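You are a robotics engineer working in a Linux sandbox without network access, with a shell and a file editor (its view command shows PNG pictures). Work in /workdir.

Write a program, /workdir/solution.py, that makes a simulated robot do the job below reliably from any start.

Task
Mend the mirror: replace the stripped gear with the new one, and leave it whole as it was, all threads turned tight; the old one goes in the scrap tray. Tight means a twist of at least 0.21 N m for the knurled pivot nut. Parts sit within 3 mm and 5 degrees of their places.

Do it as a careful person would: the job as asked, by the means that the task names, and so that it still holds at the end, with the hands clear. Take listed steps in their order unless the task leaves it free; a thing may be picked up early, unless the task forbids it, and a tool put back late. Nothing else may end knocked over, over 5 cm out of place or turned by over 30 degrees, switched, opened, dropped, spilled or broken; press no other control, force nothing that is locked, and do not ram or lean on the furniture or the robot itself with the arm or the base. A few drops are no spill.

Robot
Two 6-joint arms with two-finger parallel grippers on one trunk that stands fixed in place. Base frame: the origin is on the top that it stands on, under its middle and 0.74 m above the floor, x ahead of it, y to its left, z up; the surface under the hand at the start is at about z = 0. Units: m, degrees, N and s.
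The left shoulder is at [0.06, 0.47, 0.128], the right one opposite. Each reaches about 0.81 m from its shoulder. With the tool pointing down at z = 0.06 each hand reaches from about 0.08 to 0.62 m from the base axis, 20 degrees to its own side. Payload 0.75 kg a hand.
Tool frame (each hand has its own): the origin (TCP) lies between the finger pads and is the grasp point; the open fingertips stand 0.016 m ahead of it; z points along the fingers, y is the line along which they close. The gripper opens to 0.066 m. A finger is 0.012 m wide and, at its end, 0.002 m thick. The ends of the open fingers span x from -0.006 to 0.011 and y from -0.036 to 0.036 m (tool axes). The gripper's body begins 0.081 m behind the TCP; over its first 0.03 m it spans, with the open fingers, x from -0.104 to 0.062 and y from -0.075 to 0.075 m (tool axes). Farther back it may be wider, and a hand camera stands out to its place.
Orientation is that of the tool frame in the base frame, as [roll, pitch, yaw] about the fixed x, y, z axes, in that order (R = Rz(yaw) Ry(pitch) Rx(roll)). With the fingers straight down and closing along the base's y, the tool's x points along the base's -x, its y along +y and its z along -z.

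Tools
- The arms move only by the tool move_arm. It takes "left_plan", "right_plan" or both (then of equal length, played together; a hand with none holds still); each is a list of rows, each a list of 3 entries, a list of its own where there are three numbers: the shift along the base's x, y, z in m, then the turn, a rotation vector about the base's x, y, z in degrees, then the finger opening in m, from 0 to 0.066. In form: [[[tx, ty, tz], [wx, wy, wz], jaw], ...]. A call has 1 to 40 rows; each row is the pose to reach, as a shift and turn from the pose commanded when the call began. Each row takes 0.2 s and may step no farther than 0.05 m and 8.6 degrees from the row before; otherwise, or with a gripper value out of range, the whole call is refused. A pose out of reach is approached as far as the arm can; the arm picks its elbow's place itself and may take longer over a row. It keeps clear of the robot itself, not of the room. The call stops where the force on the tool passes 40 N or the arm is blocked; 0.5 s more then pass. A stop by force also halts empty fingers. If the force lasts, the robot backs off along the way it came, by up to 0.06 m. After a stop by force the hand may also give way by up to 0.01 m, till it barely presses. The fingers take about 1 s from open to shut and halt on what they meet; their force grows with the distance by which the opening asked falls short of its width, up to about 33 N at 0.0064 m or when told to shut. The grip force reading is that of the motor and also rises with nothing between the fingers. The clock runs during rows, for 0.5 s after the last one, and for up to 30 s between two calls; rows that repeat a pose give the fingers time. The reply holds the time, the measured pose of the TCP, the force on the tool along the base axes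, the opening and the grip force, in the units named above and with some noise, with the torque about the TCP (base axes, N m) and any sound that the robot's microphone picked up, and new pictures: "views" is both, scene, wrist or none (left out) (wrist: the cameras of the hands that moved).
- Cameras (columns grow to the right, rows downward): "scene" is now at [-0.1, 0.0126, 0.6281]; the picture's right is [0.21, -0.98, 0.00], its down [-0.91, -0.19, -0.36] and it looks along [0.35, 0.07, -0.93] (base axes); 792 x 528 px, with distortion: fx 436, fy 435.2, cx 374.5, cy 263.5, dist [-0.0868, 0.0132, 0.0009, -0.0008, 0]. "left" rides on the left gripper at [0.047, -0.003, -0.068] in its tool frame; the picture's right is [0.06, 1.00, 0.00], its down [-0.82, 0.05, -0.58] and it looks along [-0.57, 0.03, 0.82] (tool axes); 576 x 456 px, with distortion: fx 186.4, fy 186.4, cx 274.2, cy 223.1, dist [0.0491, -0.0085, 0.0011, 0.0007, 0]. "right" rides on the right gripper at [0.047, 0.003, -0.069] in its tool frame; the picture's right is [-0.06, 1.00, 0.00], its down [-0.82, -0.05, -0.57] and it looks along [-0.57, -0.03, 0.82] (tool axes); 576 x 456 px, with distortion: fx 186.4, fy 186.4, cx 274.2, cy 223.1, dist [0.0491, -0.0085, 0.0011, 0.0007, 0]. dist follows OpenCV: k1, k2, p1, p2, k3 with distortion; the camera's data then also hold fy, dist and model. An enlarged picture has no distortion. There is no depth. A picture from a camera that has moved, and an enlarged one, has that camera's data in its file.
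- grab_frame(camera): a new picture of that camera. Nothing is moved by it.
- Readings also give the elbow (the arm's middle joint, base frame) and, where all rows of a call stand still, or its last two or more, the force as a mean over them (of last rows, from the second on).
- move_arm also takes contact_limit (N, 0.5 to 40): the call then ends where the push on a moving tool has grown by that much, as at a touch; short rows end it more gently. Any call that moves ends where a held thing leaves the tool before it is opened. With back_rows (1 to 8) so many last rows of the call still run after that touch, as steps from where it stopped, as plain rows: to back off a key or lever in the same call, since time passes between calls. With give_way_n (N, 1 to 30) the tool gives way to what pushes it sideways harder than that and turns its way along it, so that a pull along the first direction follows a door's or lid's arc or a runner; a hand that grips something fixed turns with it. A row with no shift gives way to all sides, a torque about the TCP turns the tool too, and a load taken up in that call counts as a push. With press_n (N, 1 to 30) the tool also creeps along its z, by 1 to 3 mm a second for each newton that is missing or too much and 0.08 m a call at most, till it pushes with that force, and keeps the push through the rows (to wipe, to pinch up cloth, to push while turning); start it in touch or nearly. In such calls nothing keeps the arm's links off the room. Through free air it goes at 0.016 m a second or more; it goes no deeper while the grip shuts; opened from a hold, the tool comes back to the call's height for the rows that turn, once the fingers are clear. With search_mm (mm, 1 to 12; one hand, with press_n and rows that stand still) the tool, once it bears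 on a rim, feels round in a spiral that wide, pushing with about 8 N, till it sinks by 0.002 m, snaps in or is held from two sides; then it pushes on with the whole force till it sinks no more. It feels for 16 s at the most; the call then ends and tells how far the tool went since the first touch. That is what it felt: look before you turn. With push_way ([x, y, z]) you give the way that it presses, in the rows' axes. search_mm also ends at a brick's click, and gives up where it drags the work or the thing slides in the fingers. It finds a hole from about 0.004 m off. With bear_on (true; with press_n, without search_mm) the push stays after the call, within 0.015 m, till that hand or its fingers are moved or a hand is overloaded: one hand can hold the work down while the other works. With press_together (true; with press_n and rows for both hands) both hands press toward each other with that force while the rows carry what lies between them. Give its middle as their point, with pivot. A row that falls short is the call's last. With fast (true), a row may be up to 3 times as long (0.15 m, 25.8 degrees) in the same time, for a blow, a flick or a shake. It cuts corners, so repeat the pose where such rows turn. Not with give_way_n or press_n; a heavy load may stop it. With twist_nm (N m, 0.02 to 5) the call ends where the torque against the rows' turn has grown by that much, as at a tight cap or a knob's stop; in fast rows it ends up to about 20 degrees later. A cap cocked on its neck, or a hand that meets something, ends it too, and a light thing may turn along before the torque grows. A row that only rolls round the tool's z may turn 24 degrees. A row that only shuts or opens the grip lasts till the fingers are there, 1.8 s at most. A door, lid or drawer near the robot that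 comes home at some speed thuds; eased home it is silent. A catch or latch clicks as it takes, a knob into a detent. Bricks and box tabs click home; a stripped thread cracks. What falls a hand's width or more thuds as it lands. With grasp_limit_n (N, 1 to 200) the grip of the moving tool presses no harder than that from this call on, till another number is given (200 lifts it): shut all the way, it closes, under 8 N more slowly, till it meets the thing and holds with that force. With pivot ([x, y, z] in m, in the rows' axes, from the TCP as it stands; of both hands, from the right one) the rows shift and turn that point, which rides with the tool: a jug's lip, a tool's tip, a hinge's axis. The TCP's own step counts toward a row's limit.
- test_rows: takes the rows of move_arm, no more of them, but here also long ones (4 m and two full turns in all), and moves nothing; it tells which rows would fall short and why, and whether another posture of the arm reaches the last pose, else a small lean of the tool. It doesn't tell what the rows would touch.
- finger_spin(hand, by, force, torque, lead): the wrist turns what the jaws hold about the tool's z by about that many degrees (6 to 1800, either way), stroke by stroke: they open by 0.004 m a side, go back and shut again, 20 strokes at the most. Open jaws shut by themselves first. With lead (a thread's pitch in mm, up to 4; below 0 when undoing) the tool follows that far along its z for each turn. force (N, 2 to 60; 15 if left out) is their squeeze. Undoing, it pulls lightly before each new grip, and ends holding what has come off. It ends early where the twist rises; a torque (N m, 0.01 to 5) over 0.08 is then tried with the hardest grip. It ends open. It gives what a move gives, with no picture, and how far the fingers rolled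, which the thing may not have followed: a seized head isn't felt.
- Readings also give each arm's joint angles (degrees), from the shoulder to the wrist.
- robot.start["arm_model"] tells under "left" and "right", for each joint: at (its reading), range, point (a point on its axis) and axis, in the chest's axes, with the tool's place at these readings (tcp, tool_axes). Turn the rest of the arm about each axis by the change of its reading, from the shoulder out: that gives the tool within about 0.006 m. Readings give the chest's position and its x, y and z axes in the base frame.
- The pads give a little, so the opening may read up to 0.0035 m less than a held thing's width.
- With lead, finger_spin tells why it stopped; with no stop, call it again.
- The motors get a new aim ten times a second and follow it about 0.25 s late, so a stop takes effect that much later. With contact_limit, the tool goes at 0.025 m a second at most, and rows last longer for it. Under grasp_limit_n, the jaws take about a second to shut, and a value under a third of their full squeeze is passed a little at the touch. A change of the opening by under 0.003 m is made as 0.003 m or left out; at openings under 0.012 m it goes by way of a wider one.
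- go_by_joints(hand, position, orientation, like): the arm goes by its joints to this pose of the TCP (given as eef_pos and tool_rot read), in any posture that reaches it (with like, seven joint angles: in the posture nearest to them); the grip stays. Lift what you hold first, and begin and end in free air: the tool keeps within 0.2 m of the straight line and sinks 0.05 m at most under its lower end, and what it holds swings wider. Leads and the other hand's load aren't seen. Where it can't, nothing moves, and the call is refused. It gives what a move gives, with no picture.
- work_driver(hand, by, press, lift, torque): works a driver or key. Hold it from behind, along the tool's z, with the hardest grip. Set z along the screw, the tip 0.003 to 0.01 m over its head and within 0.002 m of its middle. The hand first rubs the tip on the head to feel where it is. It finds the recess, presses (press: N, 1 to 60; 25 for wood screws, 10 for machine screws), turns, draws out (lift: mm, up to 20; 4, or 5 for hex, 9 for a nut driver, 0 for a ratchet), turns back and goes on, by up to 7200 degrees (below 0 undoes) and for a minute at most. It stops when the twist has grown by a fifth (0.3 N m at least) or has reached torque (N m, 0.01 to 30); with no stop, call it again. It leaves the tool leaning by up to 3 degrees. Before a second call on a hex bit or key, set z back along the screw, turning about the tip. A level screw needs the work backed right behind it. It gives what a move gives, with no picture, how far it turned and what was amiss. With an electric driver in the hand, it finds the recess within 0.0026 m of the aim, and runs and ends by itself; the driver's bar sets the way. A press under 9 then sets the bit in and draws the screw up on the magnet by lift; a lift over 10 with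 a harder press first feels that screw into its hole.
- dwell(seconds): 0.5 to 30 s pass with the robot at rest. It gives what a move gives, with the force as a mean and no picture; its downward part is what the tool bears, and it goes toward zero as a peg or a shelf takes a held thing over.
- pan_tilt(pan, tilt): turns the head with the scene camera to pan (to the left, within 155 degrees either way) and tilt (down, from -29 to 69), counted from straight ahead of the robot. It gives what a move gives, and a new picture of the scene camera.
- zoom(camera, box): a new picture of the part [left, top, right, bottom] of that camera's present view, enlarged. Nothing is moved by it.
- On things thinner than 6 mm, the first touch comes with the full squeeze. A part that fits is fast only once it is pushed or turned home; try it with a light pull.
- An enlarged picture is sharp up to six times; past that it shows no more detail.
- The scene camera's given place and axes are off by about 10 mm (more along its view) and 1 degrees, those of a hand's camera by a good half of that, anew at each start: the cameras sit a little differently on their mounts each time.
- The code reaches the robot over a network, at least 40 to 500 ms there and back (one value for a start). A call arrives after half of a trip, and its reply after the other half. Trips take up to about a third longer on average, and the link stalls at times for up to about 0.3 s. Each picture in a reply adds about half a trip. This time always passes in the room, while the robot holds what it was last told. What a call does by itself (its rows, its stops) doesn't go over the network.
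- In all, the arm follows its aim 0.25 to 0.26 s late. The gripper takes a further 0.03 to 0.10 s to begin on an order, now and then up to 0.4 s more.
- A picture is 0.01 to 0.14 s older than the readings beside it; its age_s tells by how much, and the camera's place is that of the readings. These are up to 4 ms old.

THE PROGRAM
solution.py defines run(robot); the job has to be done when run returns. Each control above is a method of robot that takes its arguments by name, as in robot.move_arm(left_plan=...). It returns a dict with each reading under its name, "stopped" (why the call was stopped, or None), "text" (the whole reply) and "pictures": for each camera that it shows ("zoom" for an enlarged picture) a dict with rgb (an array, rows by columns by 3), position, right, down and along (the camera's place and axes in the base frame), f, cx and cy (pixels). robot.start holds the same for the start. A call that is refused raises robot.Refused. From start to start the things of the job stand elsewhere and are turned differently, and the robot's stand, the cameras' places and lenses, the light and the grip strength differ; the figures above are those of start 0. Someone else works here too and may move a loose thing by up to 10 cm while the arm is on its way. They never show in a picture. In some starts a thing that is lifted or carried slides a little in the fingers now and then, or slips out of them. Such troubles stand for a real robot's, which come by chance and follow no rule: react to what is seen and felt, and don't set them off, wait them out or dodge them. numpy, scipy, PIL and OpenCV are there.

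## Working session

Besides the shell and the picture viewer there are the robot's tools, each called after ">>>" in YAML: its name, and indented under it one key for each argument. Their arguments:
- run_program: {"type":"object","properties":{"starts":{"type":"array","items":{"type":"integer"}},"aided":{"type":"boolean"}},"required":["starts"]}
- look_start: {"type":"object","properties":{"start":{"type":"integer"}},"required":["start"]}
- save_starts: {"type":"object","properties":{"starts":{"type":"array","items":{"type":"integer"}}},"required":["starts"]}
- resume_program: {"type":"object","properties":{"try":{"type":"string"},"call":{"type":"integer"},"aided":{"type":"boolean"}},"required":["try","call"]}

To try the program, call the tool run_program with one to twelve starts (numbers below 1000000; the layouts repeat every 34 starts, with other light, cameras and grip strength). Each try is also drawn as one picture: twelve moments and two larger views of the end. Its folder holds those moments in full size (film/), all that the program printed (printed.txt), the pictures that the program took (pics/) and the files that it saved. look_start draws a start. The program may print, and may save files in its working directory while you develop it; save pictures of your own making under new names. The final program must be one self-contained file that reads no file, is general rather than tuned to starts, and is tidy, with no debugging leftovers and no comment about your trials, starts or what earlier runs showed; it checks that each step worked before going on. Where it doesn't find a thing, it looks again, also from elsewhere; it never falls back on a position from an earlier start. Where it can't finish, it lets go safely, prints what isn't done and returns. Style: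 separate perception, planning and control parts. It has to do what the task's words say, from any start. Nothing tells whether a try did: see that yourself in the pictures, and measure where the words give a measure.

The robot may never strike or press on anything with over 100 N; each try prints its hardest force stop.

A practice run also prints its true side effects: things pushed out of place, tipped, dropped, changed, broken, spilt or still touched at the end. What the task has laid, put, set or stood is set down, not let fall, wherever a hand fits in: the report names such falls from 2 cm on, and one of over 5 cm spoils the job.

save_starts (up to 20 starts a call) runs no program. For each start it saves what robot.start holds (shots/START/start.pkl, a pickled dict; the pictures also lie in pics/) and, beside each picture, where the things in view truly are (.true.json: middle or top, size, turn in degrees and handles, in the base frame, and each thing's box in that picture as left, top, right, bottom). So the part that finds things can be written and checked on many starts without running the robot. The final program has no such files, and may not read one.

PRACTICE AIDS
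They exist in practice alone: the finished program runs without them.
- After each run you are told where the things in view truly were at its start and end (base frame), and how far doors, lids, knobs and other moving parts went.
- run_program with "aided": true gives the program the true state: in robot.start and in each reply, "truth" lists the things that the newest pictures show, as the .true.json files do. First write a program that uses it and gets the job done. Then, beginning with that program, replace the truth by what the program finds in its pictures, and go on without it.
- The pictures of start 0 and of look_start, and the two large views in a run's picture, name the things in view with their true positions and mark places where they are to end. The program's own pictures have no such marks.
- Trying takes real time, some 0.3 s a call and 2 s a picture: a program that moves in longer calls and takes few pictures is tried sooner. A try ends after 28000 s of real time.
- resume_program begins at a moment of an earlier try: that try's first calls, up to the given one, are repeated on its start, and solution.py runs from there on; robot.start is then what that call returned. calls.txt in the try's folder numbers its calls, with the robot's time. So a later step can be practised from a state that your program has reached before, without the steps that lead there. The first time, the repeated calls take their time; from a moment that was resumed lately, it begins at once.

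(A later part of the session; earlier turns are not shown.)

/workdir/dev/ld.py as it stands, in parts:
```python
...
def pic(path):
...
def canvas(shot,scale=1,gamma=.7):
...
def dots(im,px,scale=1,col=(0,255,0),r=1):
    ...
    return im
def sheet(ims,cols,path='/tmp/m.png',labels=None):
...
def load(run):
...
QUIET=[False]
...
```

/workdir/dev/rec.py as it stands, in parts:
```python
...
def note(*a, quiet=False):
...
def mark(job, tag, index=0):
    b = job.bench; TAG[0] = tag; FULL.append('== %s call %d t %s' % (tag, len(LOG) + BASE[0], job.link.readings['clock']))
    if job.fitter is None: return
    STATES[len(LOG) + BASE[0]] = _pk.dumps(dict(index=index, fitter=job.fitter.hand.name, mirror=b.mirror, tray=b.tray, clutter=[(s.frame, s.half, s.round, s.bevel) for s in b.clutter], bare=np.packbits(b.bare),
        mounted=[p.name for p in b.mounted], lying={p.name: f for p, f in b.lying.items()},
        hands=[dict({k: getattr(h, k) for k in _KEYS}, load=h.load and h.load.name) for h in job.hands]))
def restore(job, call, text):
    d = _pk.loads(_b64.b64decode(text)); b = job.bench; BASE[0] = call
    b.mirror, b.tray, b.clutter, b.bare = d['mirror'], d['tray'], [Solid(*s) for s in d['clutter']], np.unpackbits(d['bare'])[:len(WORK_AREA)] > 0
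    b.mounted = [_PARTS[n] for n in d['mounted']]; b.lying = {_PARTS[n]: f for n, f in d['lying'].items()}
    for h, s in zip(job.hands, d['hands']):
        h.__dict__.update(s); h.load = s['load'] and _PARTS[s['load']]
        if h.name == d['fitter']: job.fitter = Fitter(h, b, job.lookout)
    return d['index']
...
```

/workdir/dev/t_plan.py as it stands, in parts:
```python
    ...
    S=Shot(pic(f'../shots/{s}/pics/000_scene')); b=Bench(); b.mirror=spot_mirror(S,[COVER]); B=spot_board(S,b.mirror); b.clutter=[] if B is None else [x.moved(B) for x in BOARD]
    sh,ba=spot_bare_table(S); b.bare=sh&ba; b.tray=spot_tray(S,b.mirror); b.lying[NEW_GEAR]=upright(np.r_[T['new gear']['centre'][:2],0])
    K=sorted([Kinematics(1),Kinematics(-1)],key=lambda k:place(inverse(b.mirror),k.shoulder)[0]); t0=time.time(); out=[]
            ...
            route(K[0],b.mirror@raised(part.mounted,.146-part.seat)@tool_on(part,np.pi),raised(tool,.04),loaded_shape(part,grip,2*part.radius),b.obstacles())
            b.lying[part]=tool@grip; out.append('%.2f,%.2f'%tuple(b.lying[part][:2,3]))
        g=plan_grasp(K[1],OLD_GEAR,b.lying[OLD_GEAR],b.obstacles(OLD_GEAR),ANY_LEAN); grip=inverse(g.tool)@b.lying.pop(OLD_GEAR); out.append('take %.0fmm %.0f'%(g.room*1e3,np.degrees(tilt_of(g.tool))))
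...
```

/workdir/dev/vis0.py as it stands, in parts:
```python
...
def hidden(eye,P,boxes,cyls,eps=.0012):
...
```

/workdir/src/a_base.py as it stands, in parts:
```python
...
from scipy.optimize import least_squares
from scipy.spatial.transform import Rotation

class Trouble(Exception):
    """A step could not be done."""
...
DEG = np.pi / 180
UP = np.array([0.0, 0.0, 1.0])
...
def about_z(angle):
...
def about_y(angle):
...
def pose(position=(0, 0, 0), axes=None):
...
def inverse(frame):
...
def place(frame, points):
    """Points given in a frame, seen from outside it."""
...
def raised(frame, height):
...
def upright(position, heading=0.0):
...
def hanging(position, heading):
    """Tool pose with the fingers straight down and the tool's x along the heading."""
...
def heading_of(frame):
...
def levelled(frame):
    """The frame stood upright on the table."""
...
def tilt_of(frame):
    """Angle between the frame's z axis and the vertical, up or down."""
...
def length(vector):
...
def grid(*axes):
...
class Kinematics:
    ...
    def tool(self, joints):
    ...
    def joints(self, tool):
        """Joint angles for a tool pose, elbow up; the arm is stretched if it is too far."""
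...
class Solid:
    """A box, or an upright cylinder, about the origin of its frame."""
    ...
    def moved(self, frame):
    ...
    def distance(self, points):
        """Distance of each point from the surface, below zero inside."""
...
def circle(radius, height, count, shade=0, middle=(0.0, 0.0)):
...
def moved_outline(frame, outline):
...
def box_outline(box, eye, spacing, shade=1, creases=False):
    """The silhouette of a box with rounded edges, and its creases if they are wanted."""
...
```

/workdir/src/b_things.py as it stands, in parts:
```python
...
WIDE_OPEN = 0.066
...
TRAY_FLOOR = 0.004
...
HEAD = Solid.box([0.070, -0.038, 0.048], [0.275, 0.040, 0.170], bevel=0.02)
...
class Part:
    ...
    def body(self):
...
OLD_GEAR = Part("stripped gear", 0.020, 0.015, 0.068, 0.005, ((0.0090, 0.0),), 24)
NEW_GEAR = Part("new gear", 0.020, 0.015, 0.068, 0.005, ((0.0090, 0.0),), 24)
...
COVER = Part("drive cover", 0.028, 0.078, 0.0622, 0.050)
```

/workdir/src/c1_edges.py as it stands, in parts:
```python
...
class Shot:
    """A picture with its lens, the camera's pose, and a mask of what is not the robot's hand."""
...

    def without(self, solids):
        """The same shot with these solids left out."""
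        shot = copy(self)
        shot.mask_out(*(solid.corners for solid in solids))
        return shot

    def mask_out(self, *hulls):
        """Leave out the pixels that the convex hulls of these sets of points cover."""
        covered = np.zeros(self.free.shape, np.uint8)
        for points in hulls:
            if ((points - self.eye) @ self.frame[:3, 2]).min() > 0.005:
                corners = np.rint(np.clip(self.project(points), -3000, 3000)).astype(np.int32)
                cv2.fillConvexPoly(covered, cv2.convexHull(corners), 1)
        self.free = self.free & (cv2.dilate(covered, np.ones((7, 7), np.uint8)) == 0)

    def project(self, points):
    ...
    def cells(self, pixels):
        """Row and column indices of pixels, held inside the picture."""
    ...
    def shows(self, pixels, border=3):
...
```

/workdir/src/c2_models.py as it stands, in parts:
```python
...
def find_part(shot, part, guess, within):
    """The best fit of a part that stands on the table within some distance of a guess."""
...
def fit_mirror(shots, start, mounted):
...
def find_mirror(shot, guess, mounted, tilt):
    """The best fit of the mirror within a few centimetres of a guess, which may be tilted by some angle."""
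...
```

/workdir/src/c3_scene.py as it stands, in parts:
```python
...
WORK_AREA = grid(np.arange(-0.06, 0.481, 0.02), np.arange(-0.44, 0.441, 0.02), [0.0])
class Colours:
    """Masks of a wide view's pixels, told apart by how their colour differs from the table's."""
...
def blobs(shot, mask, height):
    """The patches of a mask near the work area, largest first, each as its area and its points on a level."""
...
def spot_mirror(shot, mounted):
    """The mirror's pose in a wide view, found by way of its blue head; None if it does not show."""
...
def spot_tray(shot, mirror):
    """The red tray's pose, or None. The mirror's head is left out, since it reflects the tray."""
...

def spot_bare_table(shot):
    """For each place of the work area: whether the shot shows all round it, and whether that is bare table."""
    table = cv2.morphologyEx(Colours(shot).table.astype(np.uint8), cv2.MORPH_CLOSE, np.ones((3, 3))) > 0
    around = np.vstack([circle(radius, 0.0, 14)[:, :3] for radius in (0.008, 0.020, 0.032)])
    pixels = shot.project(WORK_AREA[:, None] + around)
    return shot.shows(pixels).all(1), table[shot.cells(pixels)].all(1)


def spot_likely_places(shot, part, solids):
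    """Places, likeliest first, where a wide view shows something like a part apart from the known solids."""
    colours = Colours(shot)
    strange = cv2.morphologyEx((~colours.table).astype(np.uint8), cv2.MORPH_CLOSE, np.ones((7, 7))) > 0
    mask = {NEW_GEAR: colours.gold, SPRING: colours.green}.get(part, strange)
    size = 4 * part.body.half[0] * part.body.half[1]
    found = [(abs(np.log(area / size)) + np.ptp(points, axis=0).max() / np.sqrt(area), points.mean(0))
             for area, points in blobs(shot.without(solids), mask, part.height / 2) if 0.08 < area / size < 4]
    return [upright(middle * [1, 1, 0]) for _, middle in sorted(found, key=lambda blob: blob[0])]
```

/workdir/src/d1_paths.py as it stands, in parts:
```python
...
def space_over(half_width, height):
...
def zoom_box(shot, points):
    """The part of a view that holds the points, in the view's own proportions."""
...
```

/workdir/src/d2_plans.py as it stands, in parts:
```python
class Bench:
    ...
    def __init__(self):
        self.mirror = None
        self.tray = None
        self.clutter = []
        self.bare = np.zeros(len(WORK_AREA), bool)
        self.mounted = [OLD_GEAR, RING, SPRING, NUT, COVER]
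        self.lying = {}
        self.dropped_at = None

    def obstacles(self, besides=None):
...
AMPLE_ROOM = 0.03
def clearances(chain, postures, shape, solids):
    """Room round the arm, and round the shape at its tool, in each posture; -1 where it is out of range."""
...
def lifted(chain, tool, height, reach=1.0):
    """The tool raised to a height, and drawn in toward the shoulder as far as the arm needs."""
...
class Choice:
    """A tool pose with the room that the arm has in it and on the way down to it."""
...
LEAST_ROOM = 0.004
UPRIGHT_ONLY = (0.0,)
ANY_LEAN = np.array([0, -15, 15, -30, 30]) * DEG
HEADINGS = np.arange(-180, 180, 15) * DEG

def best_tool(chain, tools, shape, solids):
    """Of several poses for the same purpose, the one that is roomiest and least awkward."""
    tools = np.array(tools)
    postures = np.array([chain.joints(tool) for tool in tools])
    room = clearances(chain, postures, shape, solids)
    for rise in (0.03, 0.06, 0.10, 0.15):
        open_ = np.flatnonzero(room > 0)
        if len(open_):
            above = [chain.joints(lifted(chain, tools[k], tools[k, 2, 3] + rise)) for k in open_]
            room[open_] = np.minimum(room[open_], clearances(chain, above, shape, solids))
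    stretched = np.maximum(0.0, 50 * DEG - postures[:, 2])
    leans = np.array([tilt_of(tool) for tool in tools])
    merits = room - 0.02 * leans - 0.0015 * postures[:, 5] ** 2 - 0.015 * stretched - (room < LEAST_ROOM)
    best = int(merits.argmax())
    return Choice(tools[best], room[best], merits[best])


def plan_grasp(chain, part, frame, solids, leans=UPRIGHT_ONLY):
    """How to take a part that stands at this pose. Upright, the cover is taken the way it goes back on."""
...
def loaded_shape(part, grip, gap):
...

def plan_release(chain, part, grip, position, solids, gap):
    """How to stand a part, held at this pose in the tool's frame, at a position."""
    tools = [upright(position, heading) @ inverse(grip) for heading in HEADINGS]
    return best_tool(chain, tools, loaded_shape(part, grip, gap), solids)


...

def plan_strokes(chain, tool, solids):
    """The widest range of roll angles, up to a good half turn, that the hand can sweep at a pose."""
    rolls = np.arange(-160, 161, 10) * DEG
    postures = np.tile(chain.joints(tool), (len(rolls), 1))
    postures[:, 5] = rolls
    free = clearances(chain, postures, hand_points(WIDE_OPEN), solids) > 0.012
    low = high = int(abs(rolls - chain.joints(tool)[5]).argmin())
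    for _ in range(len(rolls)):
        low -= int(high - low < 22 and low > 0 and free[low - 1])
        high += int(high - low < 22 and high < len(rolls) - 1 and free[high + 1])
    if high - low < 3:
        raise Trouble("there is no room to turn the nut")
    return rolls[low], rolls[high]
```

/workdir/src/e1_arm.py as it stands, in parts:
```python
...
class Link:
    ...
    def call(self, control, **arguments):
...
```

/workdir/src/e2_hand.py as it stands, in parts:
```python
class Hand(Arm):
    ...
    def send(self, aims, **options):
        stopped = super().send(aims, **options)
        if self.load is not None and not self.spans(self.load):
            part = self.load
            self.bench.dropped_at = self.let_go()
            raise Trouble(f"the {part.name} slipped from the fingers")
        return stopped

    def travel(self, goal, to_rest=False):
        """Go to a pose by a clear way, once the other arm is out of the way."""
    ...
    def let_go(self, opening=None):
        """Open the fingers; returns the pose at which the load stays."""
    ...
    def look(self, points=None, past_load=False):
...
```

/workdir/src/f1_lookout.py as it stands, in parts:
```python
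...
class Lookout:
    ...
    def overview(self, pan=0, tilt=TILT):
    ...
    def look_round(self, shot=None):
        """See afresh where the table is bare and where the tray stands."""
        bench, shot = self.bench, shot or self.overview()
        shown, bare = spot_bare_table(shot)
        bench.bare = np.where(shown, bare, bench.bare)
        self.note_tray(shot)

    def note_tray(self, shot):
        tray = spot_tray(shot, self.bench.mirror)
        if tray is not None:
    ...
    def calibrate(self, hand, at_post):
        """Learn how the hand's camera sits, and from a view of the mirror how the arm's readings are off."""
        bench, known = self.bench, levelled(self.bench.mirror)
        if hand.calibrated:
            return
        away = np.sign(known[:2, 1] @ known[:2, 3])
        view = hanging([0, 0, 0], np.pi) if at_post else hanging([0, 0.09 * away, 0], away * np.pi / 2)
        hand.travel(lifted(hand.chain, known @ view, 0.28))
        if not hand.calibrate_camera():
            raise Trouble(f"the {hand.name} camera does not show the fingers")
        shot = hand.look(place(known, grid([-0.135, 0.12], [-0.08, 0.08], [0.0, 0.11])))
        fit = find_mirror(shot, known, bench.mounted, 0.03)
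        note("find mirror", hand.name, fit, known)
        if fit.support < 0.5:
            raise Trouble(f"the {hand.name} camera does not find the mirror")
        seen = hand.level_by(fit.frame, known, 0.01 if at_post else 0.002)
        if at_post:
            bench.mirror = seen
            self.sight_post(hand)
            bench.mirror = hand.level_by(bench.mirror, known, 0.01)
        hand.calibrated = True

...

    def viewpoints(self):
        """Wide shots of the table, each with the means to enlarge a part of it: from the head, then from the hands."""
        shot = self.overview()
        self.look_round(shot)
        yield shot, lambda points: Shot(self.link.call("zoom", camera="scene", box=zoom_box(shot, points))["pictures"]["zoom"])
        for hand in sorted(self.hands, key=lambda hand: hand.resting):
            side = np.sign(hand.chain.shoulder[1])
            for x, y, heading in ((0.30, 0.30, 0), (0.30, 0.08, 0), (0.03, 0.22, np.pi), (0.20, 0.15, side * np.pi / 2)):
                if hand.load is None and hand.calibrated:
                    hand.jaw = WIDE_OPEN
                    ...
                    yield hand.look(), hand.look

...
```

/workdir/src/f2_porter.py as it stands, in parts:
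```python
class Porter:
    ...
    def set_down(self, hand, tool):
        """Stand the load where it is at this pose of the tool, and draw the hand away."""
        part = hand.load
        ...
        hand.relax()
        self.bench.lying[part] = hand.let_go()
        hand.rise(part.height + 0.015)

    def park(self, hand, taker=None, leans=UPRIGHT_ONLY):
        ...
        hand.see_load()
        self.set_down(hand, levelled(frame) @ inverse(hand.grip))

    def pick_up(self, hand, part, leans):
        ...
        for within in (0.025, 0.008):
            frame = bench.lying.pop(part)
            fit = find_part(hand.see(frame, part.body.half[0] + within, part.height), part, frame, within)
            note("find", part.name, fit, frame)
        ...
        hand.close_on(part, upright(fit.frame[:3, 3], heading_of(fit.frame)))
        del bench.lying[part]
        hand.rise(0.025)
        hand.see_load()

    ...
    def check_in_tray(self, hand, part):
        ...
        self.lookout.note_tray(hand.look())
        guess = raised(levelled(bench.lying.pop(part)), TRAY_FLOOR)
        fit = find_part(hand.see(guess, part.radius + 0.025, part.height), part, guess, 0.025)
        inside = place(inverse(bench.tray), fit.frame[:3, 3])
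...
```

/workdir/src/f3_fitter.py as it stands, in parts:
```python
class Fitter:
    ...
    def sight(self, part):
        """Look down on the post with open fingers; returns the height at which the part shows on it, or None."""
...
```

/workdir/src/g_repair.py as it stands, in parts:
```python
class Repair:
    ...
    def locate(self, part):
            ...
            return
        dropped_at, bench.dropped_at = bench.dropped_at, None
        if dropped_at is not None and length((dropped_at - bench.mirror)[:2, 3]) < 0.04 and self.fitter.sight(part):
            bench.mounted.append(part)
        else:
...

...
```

```bash
cd /workdir && python3 - <<'E'
def edit(p, *pairs):
    s=open(p).read()
    for a,b in pairs:
        if isinstance(a,tuple):
            i=s.index(a[0]); j=s.index(a[1],i) if a[1] else len(s); s=s[:i]+b+s[j:]
        else:
            assert a in s,(p,a); s=s.replace(a,b)
    open(p,'w').write(s)
import inspect; open('dev/ed.py','w').write('''def edit(p, *pairs):
    p='/workdir/'+p; s=open(p).read()
    for a,b in pairs:
        if isinstance(a,tuple):
            i=s.index(a[0]); j=s.index(a[1],i) if a[1] else len(s); s=s[:i]+b+s[j:]
        else:
            assert a in s,(p,a); s=s.replace(a,b)
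    open(p,'w').write(s)
''')
edit('src/c1_edges.py',(('    def without(self','    def mask_out'),'''    def without(self, solids, margin=0.0):
        """The same shot with these solids left out."""
        shot = copy(self)
        shot.mask_out(*(Solid(solid.frame, solid.half + margin, solid.round, solid.bevel).corners for solid in solids))
        return shot

'''))
edit('src/c3_scene.py',(('def spot_bare_table','def spot_likely'),'''def spot_bare_table(shot, solids):
    """For each place of the work area: 1 if it is bare table, -1 if something unknown shows there, 0 if it is hidden."""
    table = cv2.morphologyEx(Colours(shot).table.astype(np.uint8), cv2.MORPH_CLOSE, np.ones((3, 3))) > 0
    around = np.vstack([circle(radius, 0.0, 14)[:, :3] for radius in (0.008, 0.020, 0.032)])
    pixels = shot.project(WORK_AREA[:, None] + around)
    shown = shot.without(solids, 0.012).shows(pixels)
    return np.where((shown & ~table[shot.cells(pixels)]).any(1), -1, shown.all(1))


'''),("blobs(shot.without(solids), mask","blobs(shot.without(solids, 0.004), mask"))
edit('src/a_base.py',("from scipy.spatial.transform","from scipy.spatial import Delaunay\nfrom scipy.spatial.transform"))
edit('src/d2_plans.py',
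("self.bare = np.zeros(len(WORK_AREA), bool)","self.table = np.zeros(len(WORK_AREA), int)"),
("        self.dropped_at = None\n",'''        self.last_seen = {}

    def lose(self, part):
        """Note that a part is no longer known to lie where it did."""
        if part in self.lying:
            self.last_seen[part] = self.lying.pop(part)

    def free_spots(self):
        """Places that lie among those seen to be bare table, and where nothing unknown showed."""
        bare = WORK_AREA[self.table > 0, :2]
        if len(bare) < 50:
            raise Trouble("too little of the table is to be seen")
        return WORK_AREA[(self.table >= 0) & (Delaunay(bare).find_simplex(WORK_AREA[:, :2], tol=1e-6) >= 0)]
'''),
("def best_tool(chain, tools, shape, solids):","def best_tool(chain, tools, shape, solids, drawbacks=0.0):"),
("    merits = room - 0.02 * leans - 0.0015 * postures[:, 5] ** 2 - 0.015 * stretched - (room < LEAST_ROOM)\n",
 "    awkward = 0.012 * leans + 0.0015 * postures[:, 5] ** 2 + 0.015 * stretched + drawbacks\n    merits = np.where(room < LEAST_ROOM, room - 1 - 0.1 * awkward, np.sqrt(abs(room) * AMPLE_ROOM) - awkward)\n"),
(('def plan_release','def plan_strokes'),'''def plan_release(chain, part, grip, position, solids, tips=UPRIGHT_ONLY):
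    """How to stand a part, held at this pose in the tool's frame, at a position; tipped, it comes down on its edge."""
    held = upright([0, 0, 0], -heading_of(inverse(grip))) @ inverse(grip)
    tools = [pose(position + part.radius * abs(np.sin(tip)) * UP, about_z(heading) @ about_y(tip)) @ held
             for tip in tips for heading in HEADINGS]
    drawbacks = np.repeat(0.02 * np.abs(tips), len(HEADINGS))
    return best_tool(chain, tools, loaded_shape(part, grip, part.opening), solids, drawbacks)


def plan_parking(bench, chain, part, grip, taker=None, taker_leans=UPRIGHT_ONLY):
    """Where to stand a held part on the table, so that the arm or another one can take it again."""
    solids, spots = bench.obstacles(), bench.free_spots()
    apart = np.min([solid.distance(spots + 0.01 * UP) for solid in solids], 0) - part.body.half[0]
    for other in bench.lying.values():
        apart = np.minimum(apart, np.linalg.norm(spots - other[:3, 3], axis=1) - 0.05)
    reaches = [np.linalg.norm((spots - arm.shoulder)[:, :2], axis=1) for arm in (chain, taker or chain)]
    costs = (np.linalg.norm(spots - bench.mirror[:3, 3], axis=1) + 6 * np.maximum(0, 0.045 - apart)
             + sum(np.maximum(0, reach - 0.3) + 2 * np.maximum(0, reach - 0.52) for reach in reaches))
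    usable = np.flatnonzero((apart > 0.010) & (np.maximum(*reaches) < 0.70))
    best = None
    for tips in (UPRIGHT_ONLY, ANY_LEAN) if taker is not None and part.teeth else (UPRIGHT_ONLY,):
        for index in usable[np.argsort(costs[usable])][:80]:
            choice = plan_release(chain, part, grip, spots[index], solids, tips)
            if taker is not None and choice.room > LEAST_ROOM:
                taken = plan_grasp(taker, part, levelled(choice.tool @ grip), solids, taker_leans)
                choice = Choice(choice.tool, min(choice.room, taken.room), min(choice.merit, taken.merit))
            if best is None or choice.merit > best.merit + 0.002:
                best = choice
            if best.merit > 0.024:
                break
        if best is not None and best.room > 0.015:
            break
    if best is None or best.room < LEAST_ROOM:
        raise Trouble(f"there is no room on the table for the {part.name}")
    return best.tool


def plan_scrapping(bench, chain, part, grip):
    """How to lay a held part in the tray: level and in the middle, where there is room for that."""
    spots = place(bench.tray, grid([-0.028, -0.014, 0.0, 0.014, 0.028], [-0.012, 0.0, 0.012], [TRAY_FLOOR]))
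    best = max((plan_release(chain, part, grip, spot, bench.obstacles(), ANY_LEAN) for spot in spots),
               key=lambda choice: choice.merit)
    if best.room < LEAST_ROOM:
        raise Trouble("there is no room for the hand over the tray")
    return best.tool


'''))
edit('src/e2_hand.py',("self.bench.dropped_at = self.let_go()","self.bench.last_seen[part] = self.let_go()"))
edit('src/f1_lookout.py',
('''        shown, bare = spot_bare_table(shot)
        bench.bare = np.where(shown, bare, bench.bare)
        self.note_tray(shot)
''','''        self.note_tray(shot)
        table = spot_bare_table(shot, bench.obstacles())
        bench.table = np.where(table == 0, bench.table, table)
'''),
(('    def viewpoints',None),'''    def view_from_hand(self, hand, place_, heading, height):
        hand.jaw = WIDE_OPEN
        hand.travel(lifted(hand.chain, hanging(place_ * [1, 1, 0], heading), height))
        return hand.look(), hand.look

    def view_from_head(self):
        shot = self.overview()
        self.look_round(shot)
        return shot, lambda points: Shot(
            self.link.call("zoom", camera="scene", box=zoom_box(shot, points))["pictures"]["zoom"])

    def views(self, last_seen):
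        """Wide shots of the table, each with the means to enlarge a part of it."""
        hands = sorted((hand for hand in self.hands if hand.load is None), key=lambda hand: hand.resting)
        if last_seen is not None and hands:
            self.calibrate(hands[0], at_post=False)
            yield self.view_from_hand(hands[0], last_seen[:3, 3], heading_of(hands[0].pose), 0.26)
        yield self.view_from_head()
        for hand in hands:
            self.calibrate(hand, at_post=False)
            side = np.sign(hand.chain.shoulder[1])
            for x, y, heading in ((0.30, 0.08, 90), (0.30, 0.30, 90), (0.03, 0.24, 180), (0.20, 0.20, 0)):
                yield self.view_from_hand(hand, np.array([x, side * y, 0]), side * heading * DEG, 0.30)

    def search(self, part):
        """Look for a part where it was last seen, and then all over the table."""
        bench = self.bench
        for shot, enlarge in self.views(bench.last_seen.get(part)):
            for guess in spot_likely_places(shot, part, bench.obstacles())[:5]:
                close = enlarge(place(guess, space_over(part.body.half[0] + 0.03, part.height)))
                fit = find_part(close, part, guess, 0.025)
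                note("search", part.name, fit, guess, guess[:3, 3])
                if fit.support > 0.6:
                    bench.lying[part] = levelled(fit.frame)
                    return
        raise Trouble(f"the {part.name} is not to be found")
'''))
edit('src/f2_porter.py',
("self.bench.lying[part] = hand.let_go()","self.bench.lying[part] = levelled(hand.let_go())"),
("self.set_down(hand, levelled(frame) @ inverse(hand.grip))","self.set_down(hand, frame @ inverse(hand.grip))"),
("            frame = bench.lying.pop(part)\n","            frame = bench.lying[part]\n"),
("            if fit.support < 0.5:\n                raise","            if fit.support < 0.5:\n                bench.lose(part)\n                raise"),
("                del bench.lying[part]\n                raise","                bench.lose(part)\n                raise"),
("        guess = raised(levelled(bench.lying.pop(part)), TRAY_FLOOR)\n","        bench.lose(part)\n        guess = raised(bench.last_seen[part], TRAY_FLOOR)\n"))
edit('src/g_repair.py',
('''        dropped_at, bench.dropped_at = bench.dropped_at, None
        if dropped_at is not None and length((dropped_at - bench.mirror)[:2, 3]) < 0.04 and self.fitter.sight(part):
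''','''        if length((bench.last_seen[part] - bench.mirror)[:2, 3]) < 0.04 and self.fitter.sight(part):
'''))
edit('dev/rec.py',("bare=np.packbits(b.bare)","table=b.table.astype(np.int8)"),("b.bare = d","b.table = d") if False else ("b.clutter, b.bare =","b.clutter, b.table ="),("np.unpackbits(d['bare'])[:len(WORK_AREA)] > 0","d['table'].astype(int)"))
edit('dev/t_plan.py',("sh,ba=spot_bare_table(S); b.bare=sh&ba; b.tray=spot_tray(S,b.mirror); b.lying[NEW_GEAR]=upright(np.r_[T['new gear']['centre'][:2],0])",
"b.tray=spot_tray(S,b.mirror); c=T['drive cover']; b.lying[NEW_GEAR]=b.mirror@pose([.016,0,0])@inverse(upright(np.r_[c['centre'][:2],0],c['yaw']*DEG))@upright(np.r_[T['new gear']['centre'][:2],0]); b.table=spot_bare_table(S,b.obstacles())"),
("b.lying[part]=tool@grip; out.append('%.2f,%.2f'%tuple(b.lying[part][:2,3]))","b.lying[part]=levelled(tool@grip); out.append('%.2f,%.2f'%tuple(b.lying[part][:2,3]))\n        out.append('put %.0fmm %.0f'%(1e3*clearances(K[0],[K[0].joints(tool)],loaded_shape(OLD_GEAR,grip,.058),b.obstacles(OLD_GEAR))[0],np.degrees(tilt_of(tool))))"))
E
cd dev && python3 t_plan.py $(seq 0 19)
```

```text
0 -0.02,0.18 [-100.  120.] 0.18,0.28 0.26,0.22 -0.02,0.30 0.28,0.00 put 28mm 0 take 28mm 0 tray 7mm 0/0 17 22 23 21 30 2s
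1 0.00,0.18 [-90. 130.] 0.16,0.28 0.26,0.26 0.06,0.28 0.30,-0.02 put 30mm 0 take 30mm 0 tray 6mm 15/15 30 22 29 20 30 2s
2 -0.06,0.18 [-160.   50.] 0.14,0.20 0.12,0.30 0.00,0.30 0.24,-0.04 put 10mm 0 take 11mm 0 tray 16mm 0/0 24 22 23 22 30 10s
3 -0.02,0.18 [-100.  120.] 0.10,0.28 0.00,0.28 0.28,0.28 0.28,0.00 put 27mm 0 take 27mm 0 tray 19mm 15/15 22 30 30 25 30 2s
4 -0.04,0.18 [-100.  120.] 0.12,0.28 0.24,0.26 0.20,0.36 0.28,0.00 put 30mm 0 take 30mm 0 tray 19mm 0/0 17 20 29 20 30 3s
5 0.02,-0.18 [-130.   90.] 0.06,-0.28 0.28,-0.30 0.24,-0.40 0.32,-0.02 put 30mm 0 take 30mm 0 tray 5mm 15/15 6 30 30 22 30 3s
6 0.20,-0.32 [-130.   90.] 0.02,-0.18 0.02,-0.28 0.30,-0.24 0.30,0.00 put 24mm 0 take 24mm 0 tray 5mm 15/15 -21 [-4, -1000] 20 30 24 30 2s
7 0.26,0.28 [-100.  120.] 0.14,0.28 0.00,0.16 0.20,0.36 0.26,0.12 put 18mm 0 take 20mm 15 tray 20mm 0/15 29 20 28 20 30 4s
8 -0.02,0.18 [-100.  120.] 0.14,0.28 -0.04,0.30 0.28,-0.04 0.26,0.04 put 9mm 0 take 9mm 0 tray 14mm 0/0 22 19 30 20 30 10s
9 -0.02,0.18 [-100.  120.] 0.10,0.28 0.00,0.28 0.18,0.32 there is no clear way for the arm 6s
10 0.20,-0.24 [-40.  70.] -0.04,-0.20 0.00,-0.30 0.26,-0.34 0.24,-0.02 put 29mm 0 take 25mm 0 tray 15mm 0/0 22 24 23 21 30 3s
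11 0.06,-0.18 [-140.   80.] 0.22,-0.34 0.32,-0.32 0.08,-0.28 0.34,-0.02 put 30mm 15 take 30mm 30 tray 22mm 0/30 29 22 30 25 30 9s
12 -0.04,0.24 [-100.  120.] 0.26,0.26 0.24,0.36 0.24,0.18 0.26,0.00 put 20mm 0 take 30mm 15 tray 17mm 15/0 -2 [5, -26] 23 28 24 30 3s
13 -0.02,0.18 [-100.  120.] 0.16,0.28 -0.02,0.30 0.26,0.32 0.26,0.00 put 22mm 0 take 22mm 0 tray 6mm 0/0 12 29 26 24 30 2s
14 0.00,-0.18 [-130.   90.] 0.16,-0.28 0.26,-0.26 0.06,-0.28 0.30,-0.06 put 30mm 0 take 30mm 0 tray 10mm 0/0 -6 [30, 30] 22 27 20 30 3s
15 0.06,0.20 [-100.  120.] 0.18,0.18 -0.04,0.20 0.14,0.30 0.28,0.00 put 16mm 0 take 16mm 0 tray 11mm 30/30 30 23 30 20 30 5s
16 0.06,-0.18 [-140.   80.] 0.18,-0.32 0.32,-0.32 0.10,-0.28 0.34,-0.02 put 30mm 15 take 30mm 30 tray 19mm 15/15 30 22 30 20 30 9s
17 0.02,-0.18 [-130.   90.] 0.18,-0.28 0.08,-0.28 0.30,-0.22 0.30,-0.04 put 25mm 0 take 24mm 0 tray 19mm 0/0 30 23 28 20 30 3s
18 -0.02,0.18 [-100.  120.] 0.14,0.28 0.04,0.28 -0.04,0.30 0.26,0.00 put 6mm 15 take 5mm 15 tray 7mm 15/0 there is no clear way for the arm 8s
19 0.02,-0.26 [-140.   80.] 0.30,-0.26 0.34,-0.42 0.34,-0.34 0.30,0.00 put 30mm 15 take 30mm 15 tray 17mm 15/0 21 30 30 30 30 11s
```

```bash
cd /workdir/dev && cat > t_head2.py <<'E'
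from ld import *
QUIET[0]=True; ims=[]
def crop(S,M,sc):
    im=canvas(S,sc); H=HEAD
    dots(im,S.project(moved_outline(M,box_outline(H,place(inverse(M),S.eye),.004))[:,:3]),sc); hull=cv2.convexHull(((S.project(H.moved(M).corners)+.5)*sc).astype(np.int32)); cv2.polylines(im,[hull],True,(255,0,255),1)
    x,y,w,h=cv2.boundingRect(hull); cx,cy=x+w//2,y+h//2; im=cv2.copyMakeBorder(im,300,300,300,300,0); return im[cy+300-180:cy+300+180,cx+300-240:cx+300+240].copy()
for s in (3,4,13,7,5,10,16,17):
    S=Shot(pic(f'../shots/{s}/pics/000_scene')); M=spot_mirror(S,[COVER]); M=fit_mirror([S],find_mirror(S,M,[COVER],.012).frame,[COVER]).frame; ims.append(crop(S,M,2))
c=json.load(open('../shots/0/pics/000_scene.true.json'))['things'][1]
for f in ('011_start0/pics/142_left','011_start0/pics/145_left','011_start0/pics/139_left','011_start0/pics/136_left'):
    S=Shot(pic('../runs/'+f)); M=find_mirror(S,upright([.135,.1,0],-np.pi/2),[],.04); print(M.support); ims.append(crop(S,M.frame,2))
sheet(ims,4)
E
python3 t_head2.py
```

```text
0.5655172413793104
0.9460227272727273
0.43086816720257237
0.8208469055374593
```

View /tmp/m.png

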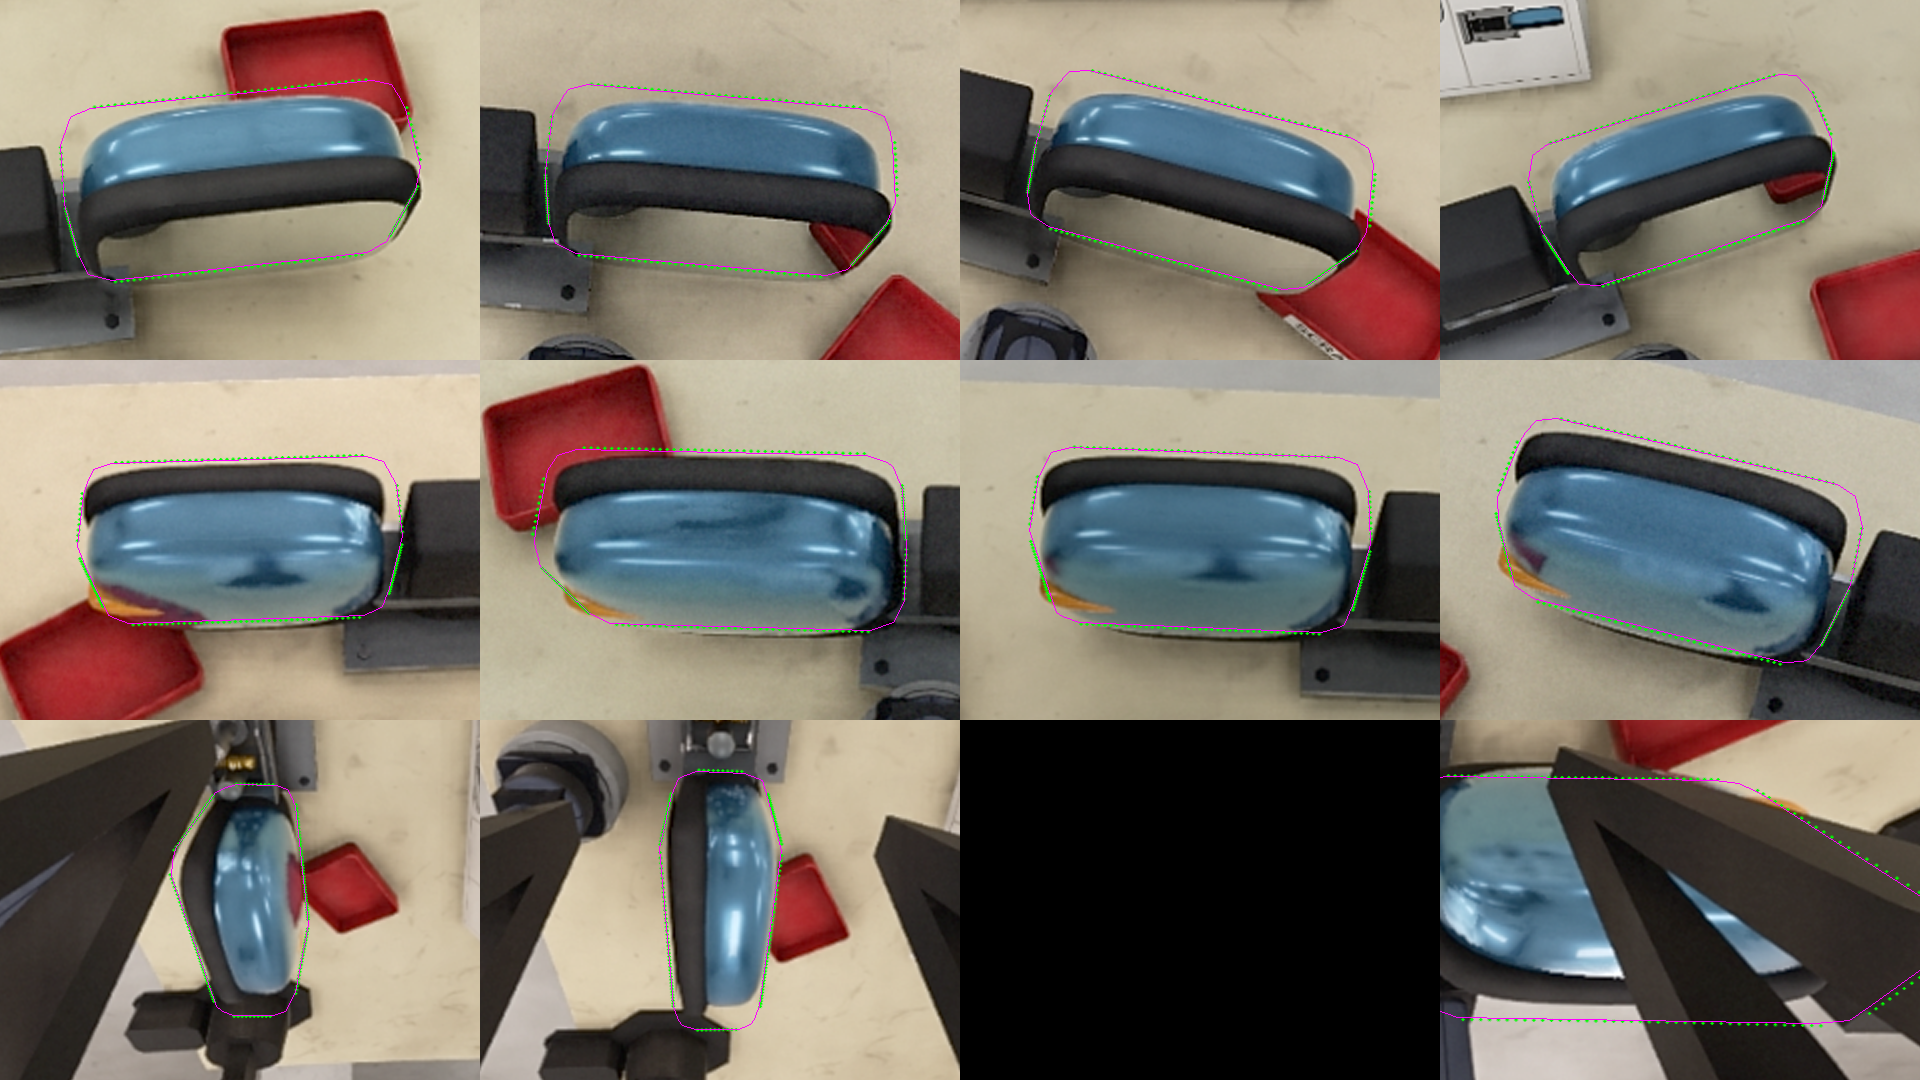

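```bash
cd /workdir; wc -l src/*.py dev/*.py; cat build.sh
```

```text
   285 src/a_base.py
   116 src/b_things.py
   235 src/c1_edges.py
   113 src/c2_models.py
   130 src/c3_scene.py
    56 src/d1_paths.py
   196 src/d2_plans.py
   171 src/e1_arm.py
   149 src/e2_hand.py
   119 src/f1_lookout.py
   107 src/f2_porter.py
   187 src/f3_fitter.py
   123 src/g_repair.py
    33 dev/ba0.py
    65 dev/ba1.py
    32 dev/ba2.py
    52 dev/ba3.py
    56 dev/ba4.py
    12 dev/ba5.py
    16 dev/e1.py
    28 dev/e2.py
    17 dev/e3.py
     9 dev/e4.py
    30 dev/e5.py
    10 dev/e6.py
    29 dev/e7.py
    34 dev/e8.py
     8 dev/ed.py
    21 dev/fing1.py
    59 dev/fing2.py
    27 dev/he1.py
    10 dev/kin0.py
    38 dev/ld.py
    46 dev/lib0.py
    12 dev/mont.py
    64 dev/rec.py
    10 dev/show.py
     1 dev/st.py
     3 dev/state.py
    16 dev/t_col.py
    11 dev/t_col2.py
    12 dev/t_fing.py
    20 dev/t_head.py
    12 dev/t_head2.py
    16 dev/t_lag.py
     8 dev/t_lag2.py
    12 dev/t_part.py
    26 dev/t_plan.py
    19 dev/t_scene.py
    13 dev/t_sight.py
    20 dev/t_tau.py
    14 dev/t_top.py
    54 dev/vis0.py
    38 dev/x1.py
    23 dev/x2.py
    14 dev/x3.py
    19 dev/x4.py
    21 dev/x5.py
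  3077 total
#!/bin/sh
# usage: build.sh [extra dev files...]  -> solution.py
cat src/*.py "$@" > solution.py
```

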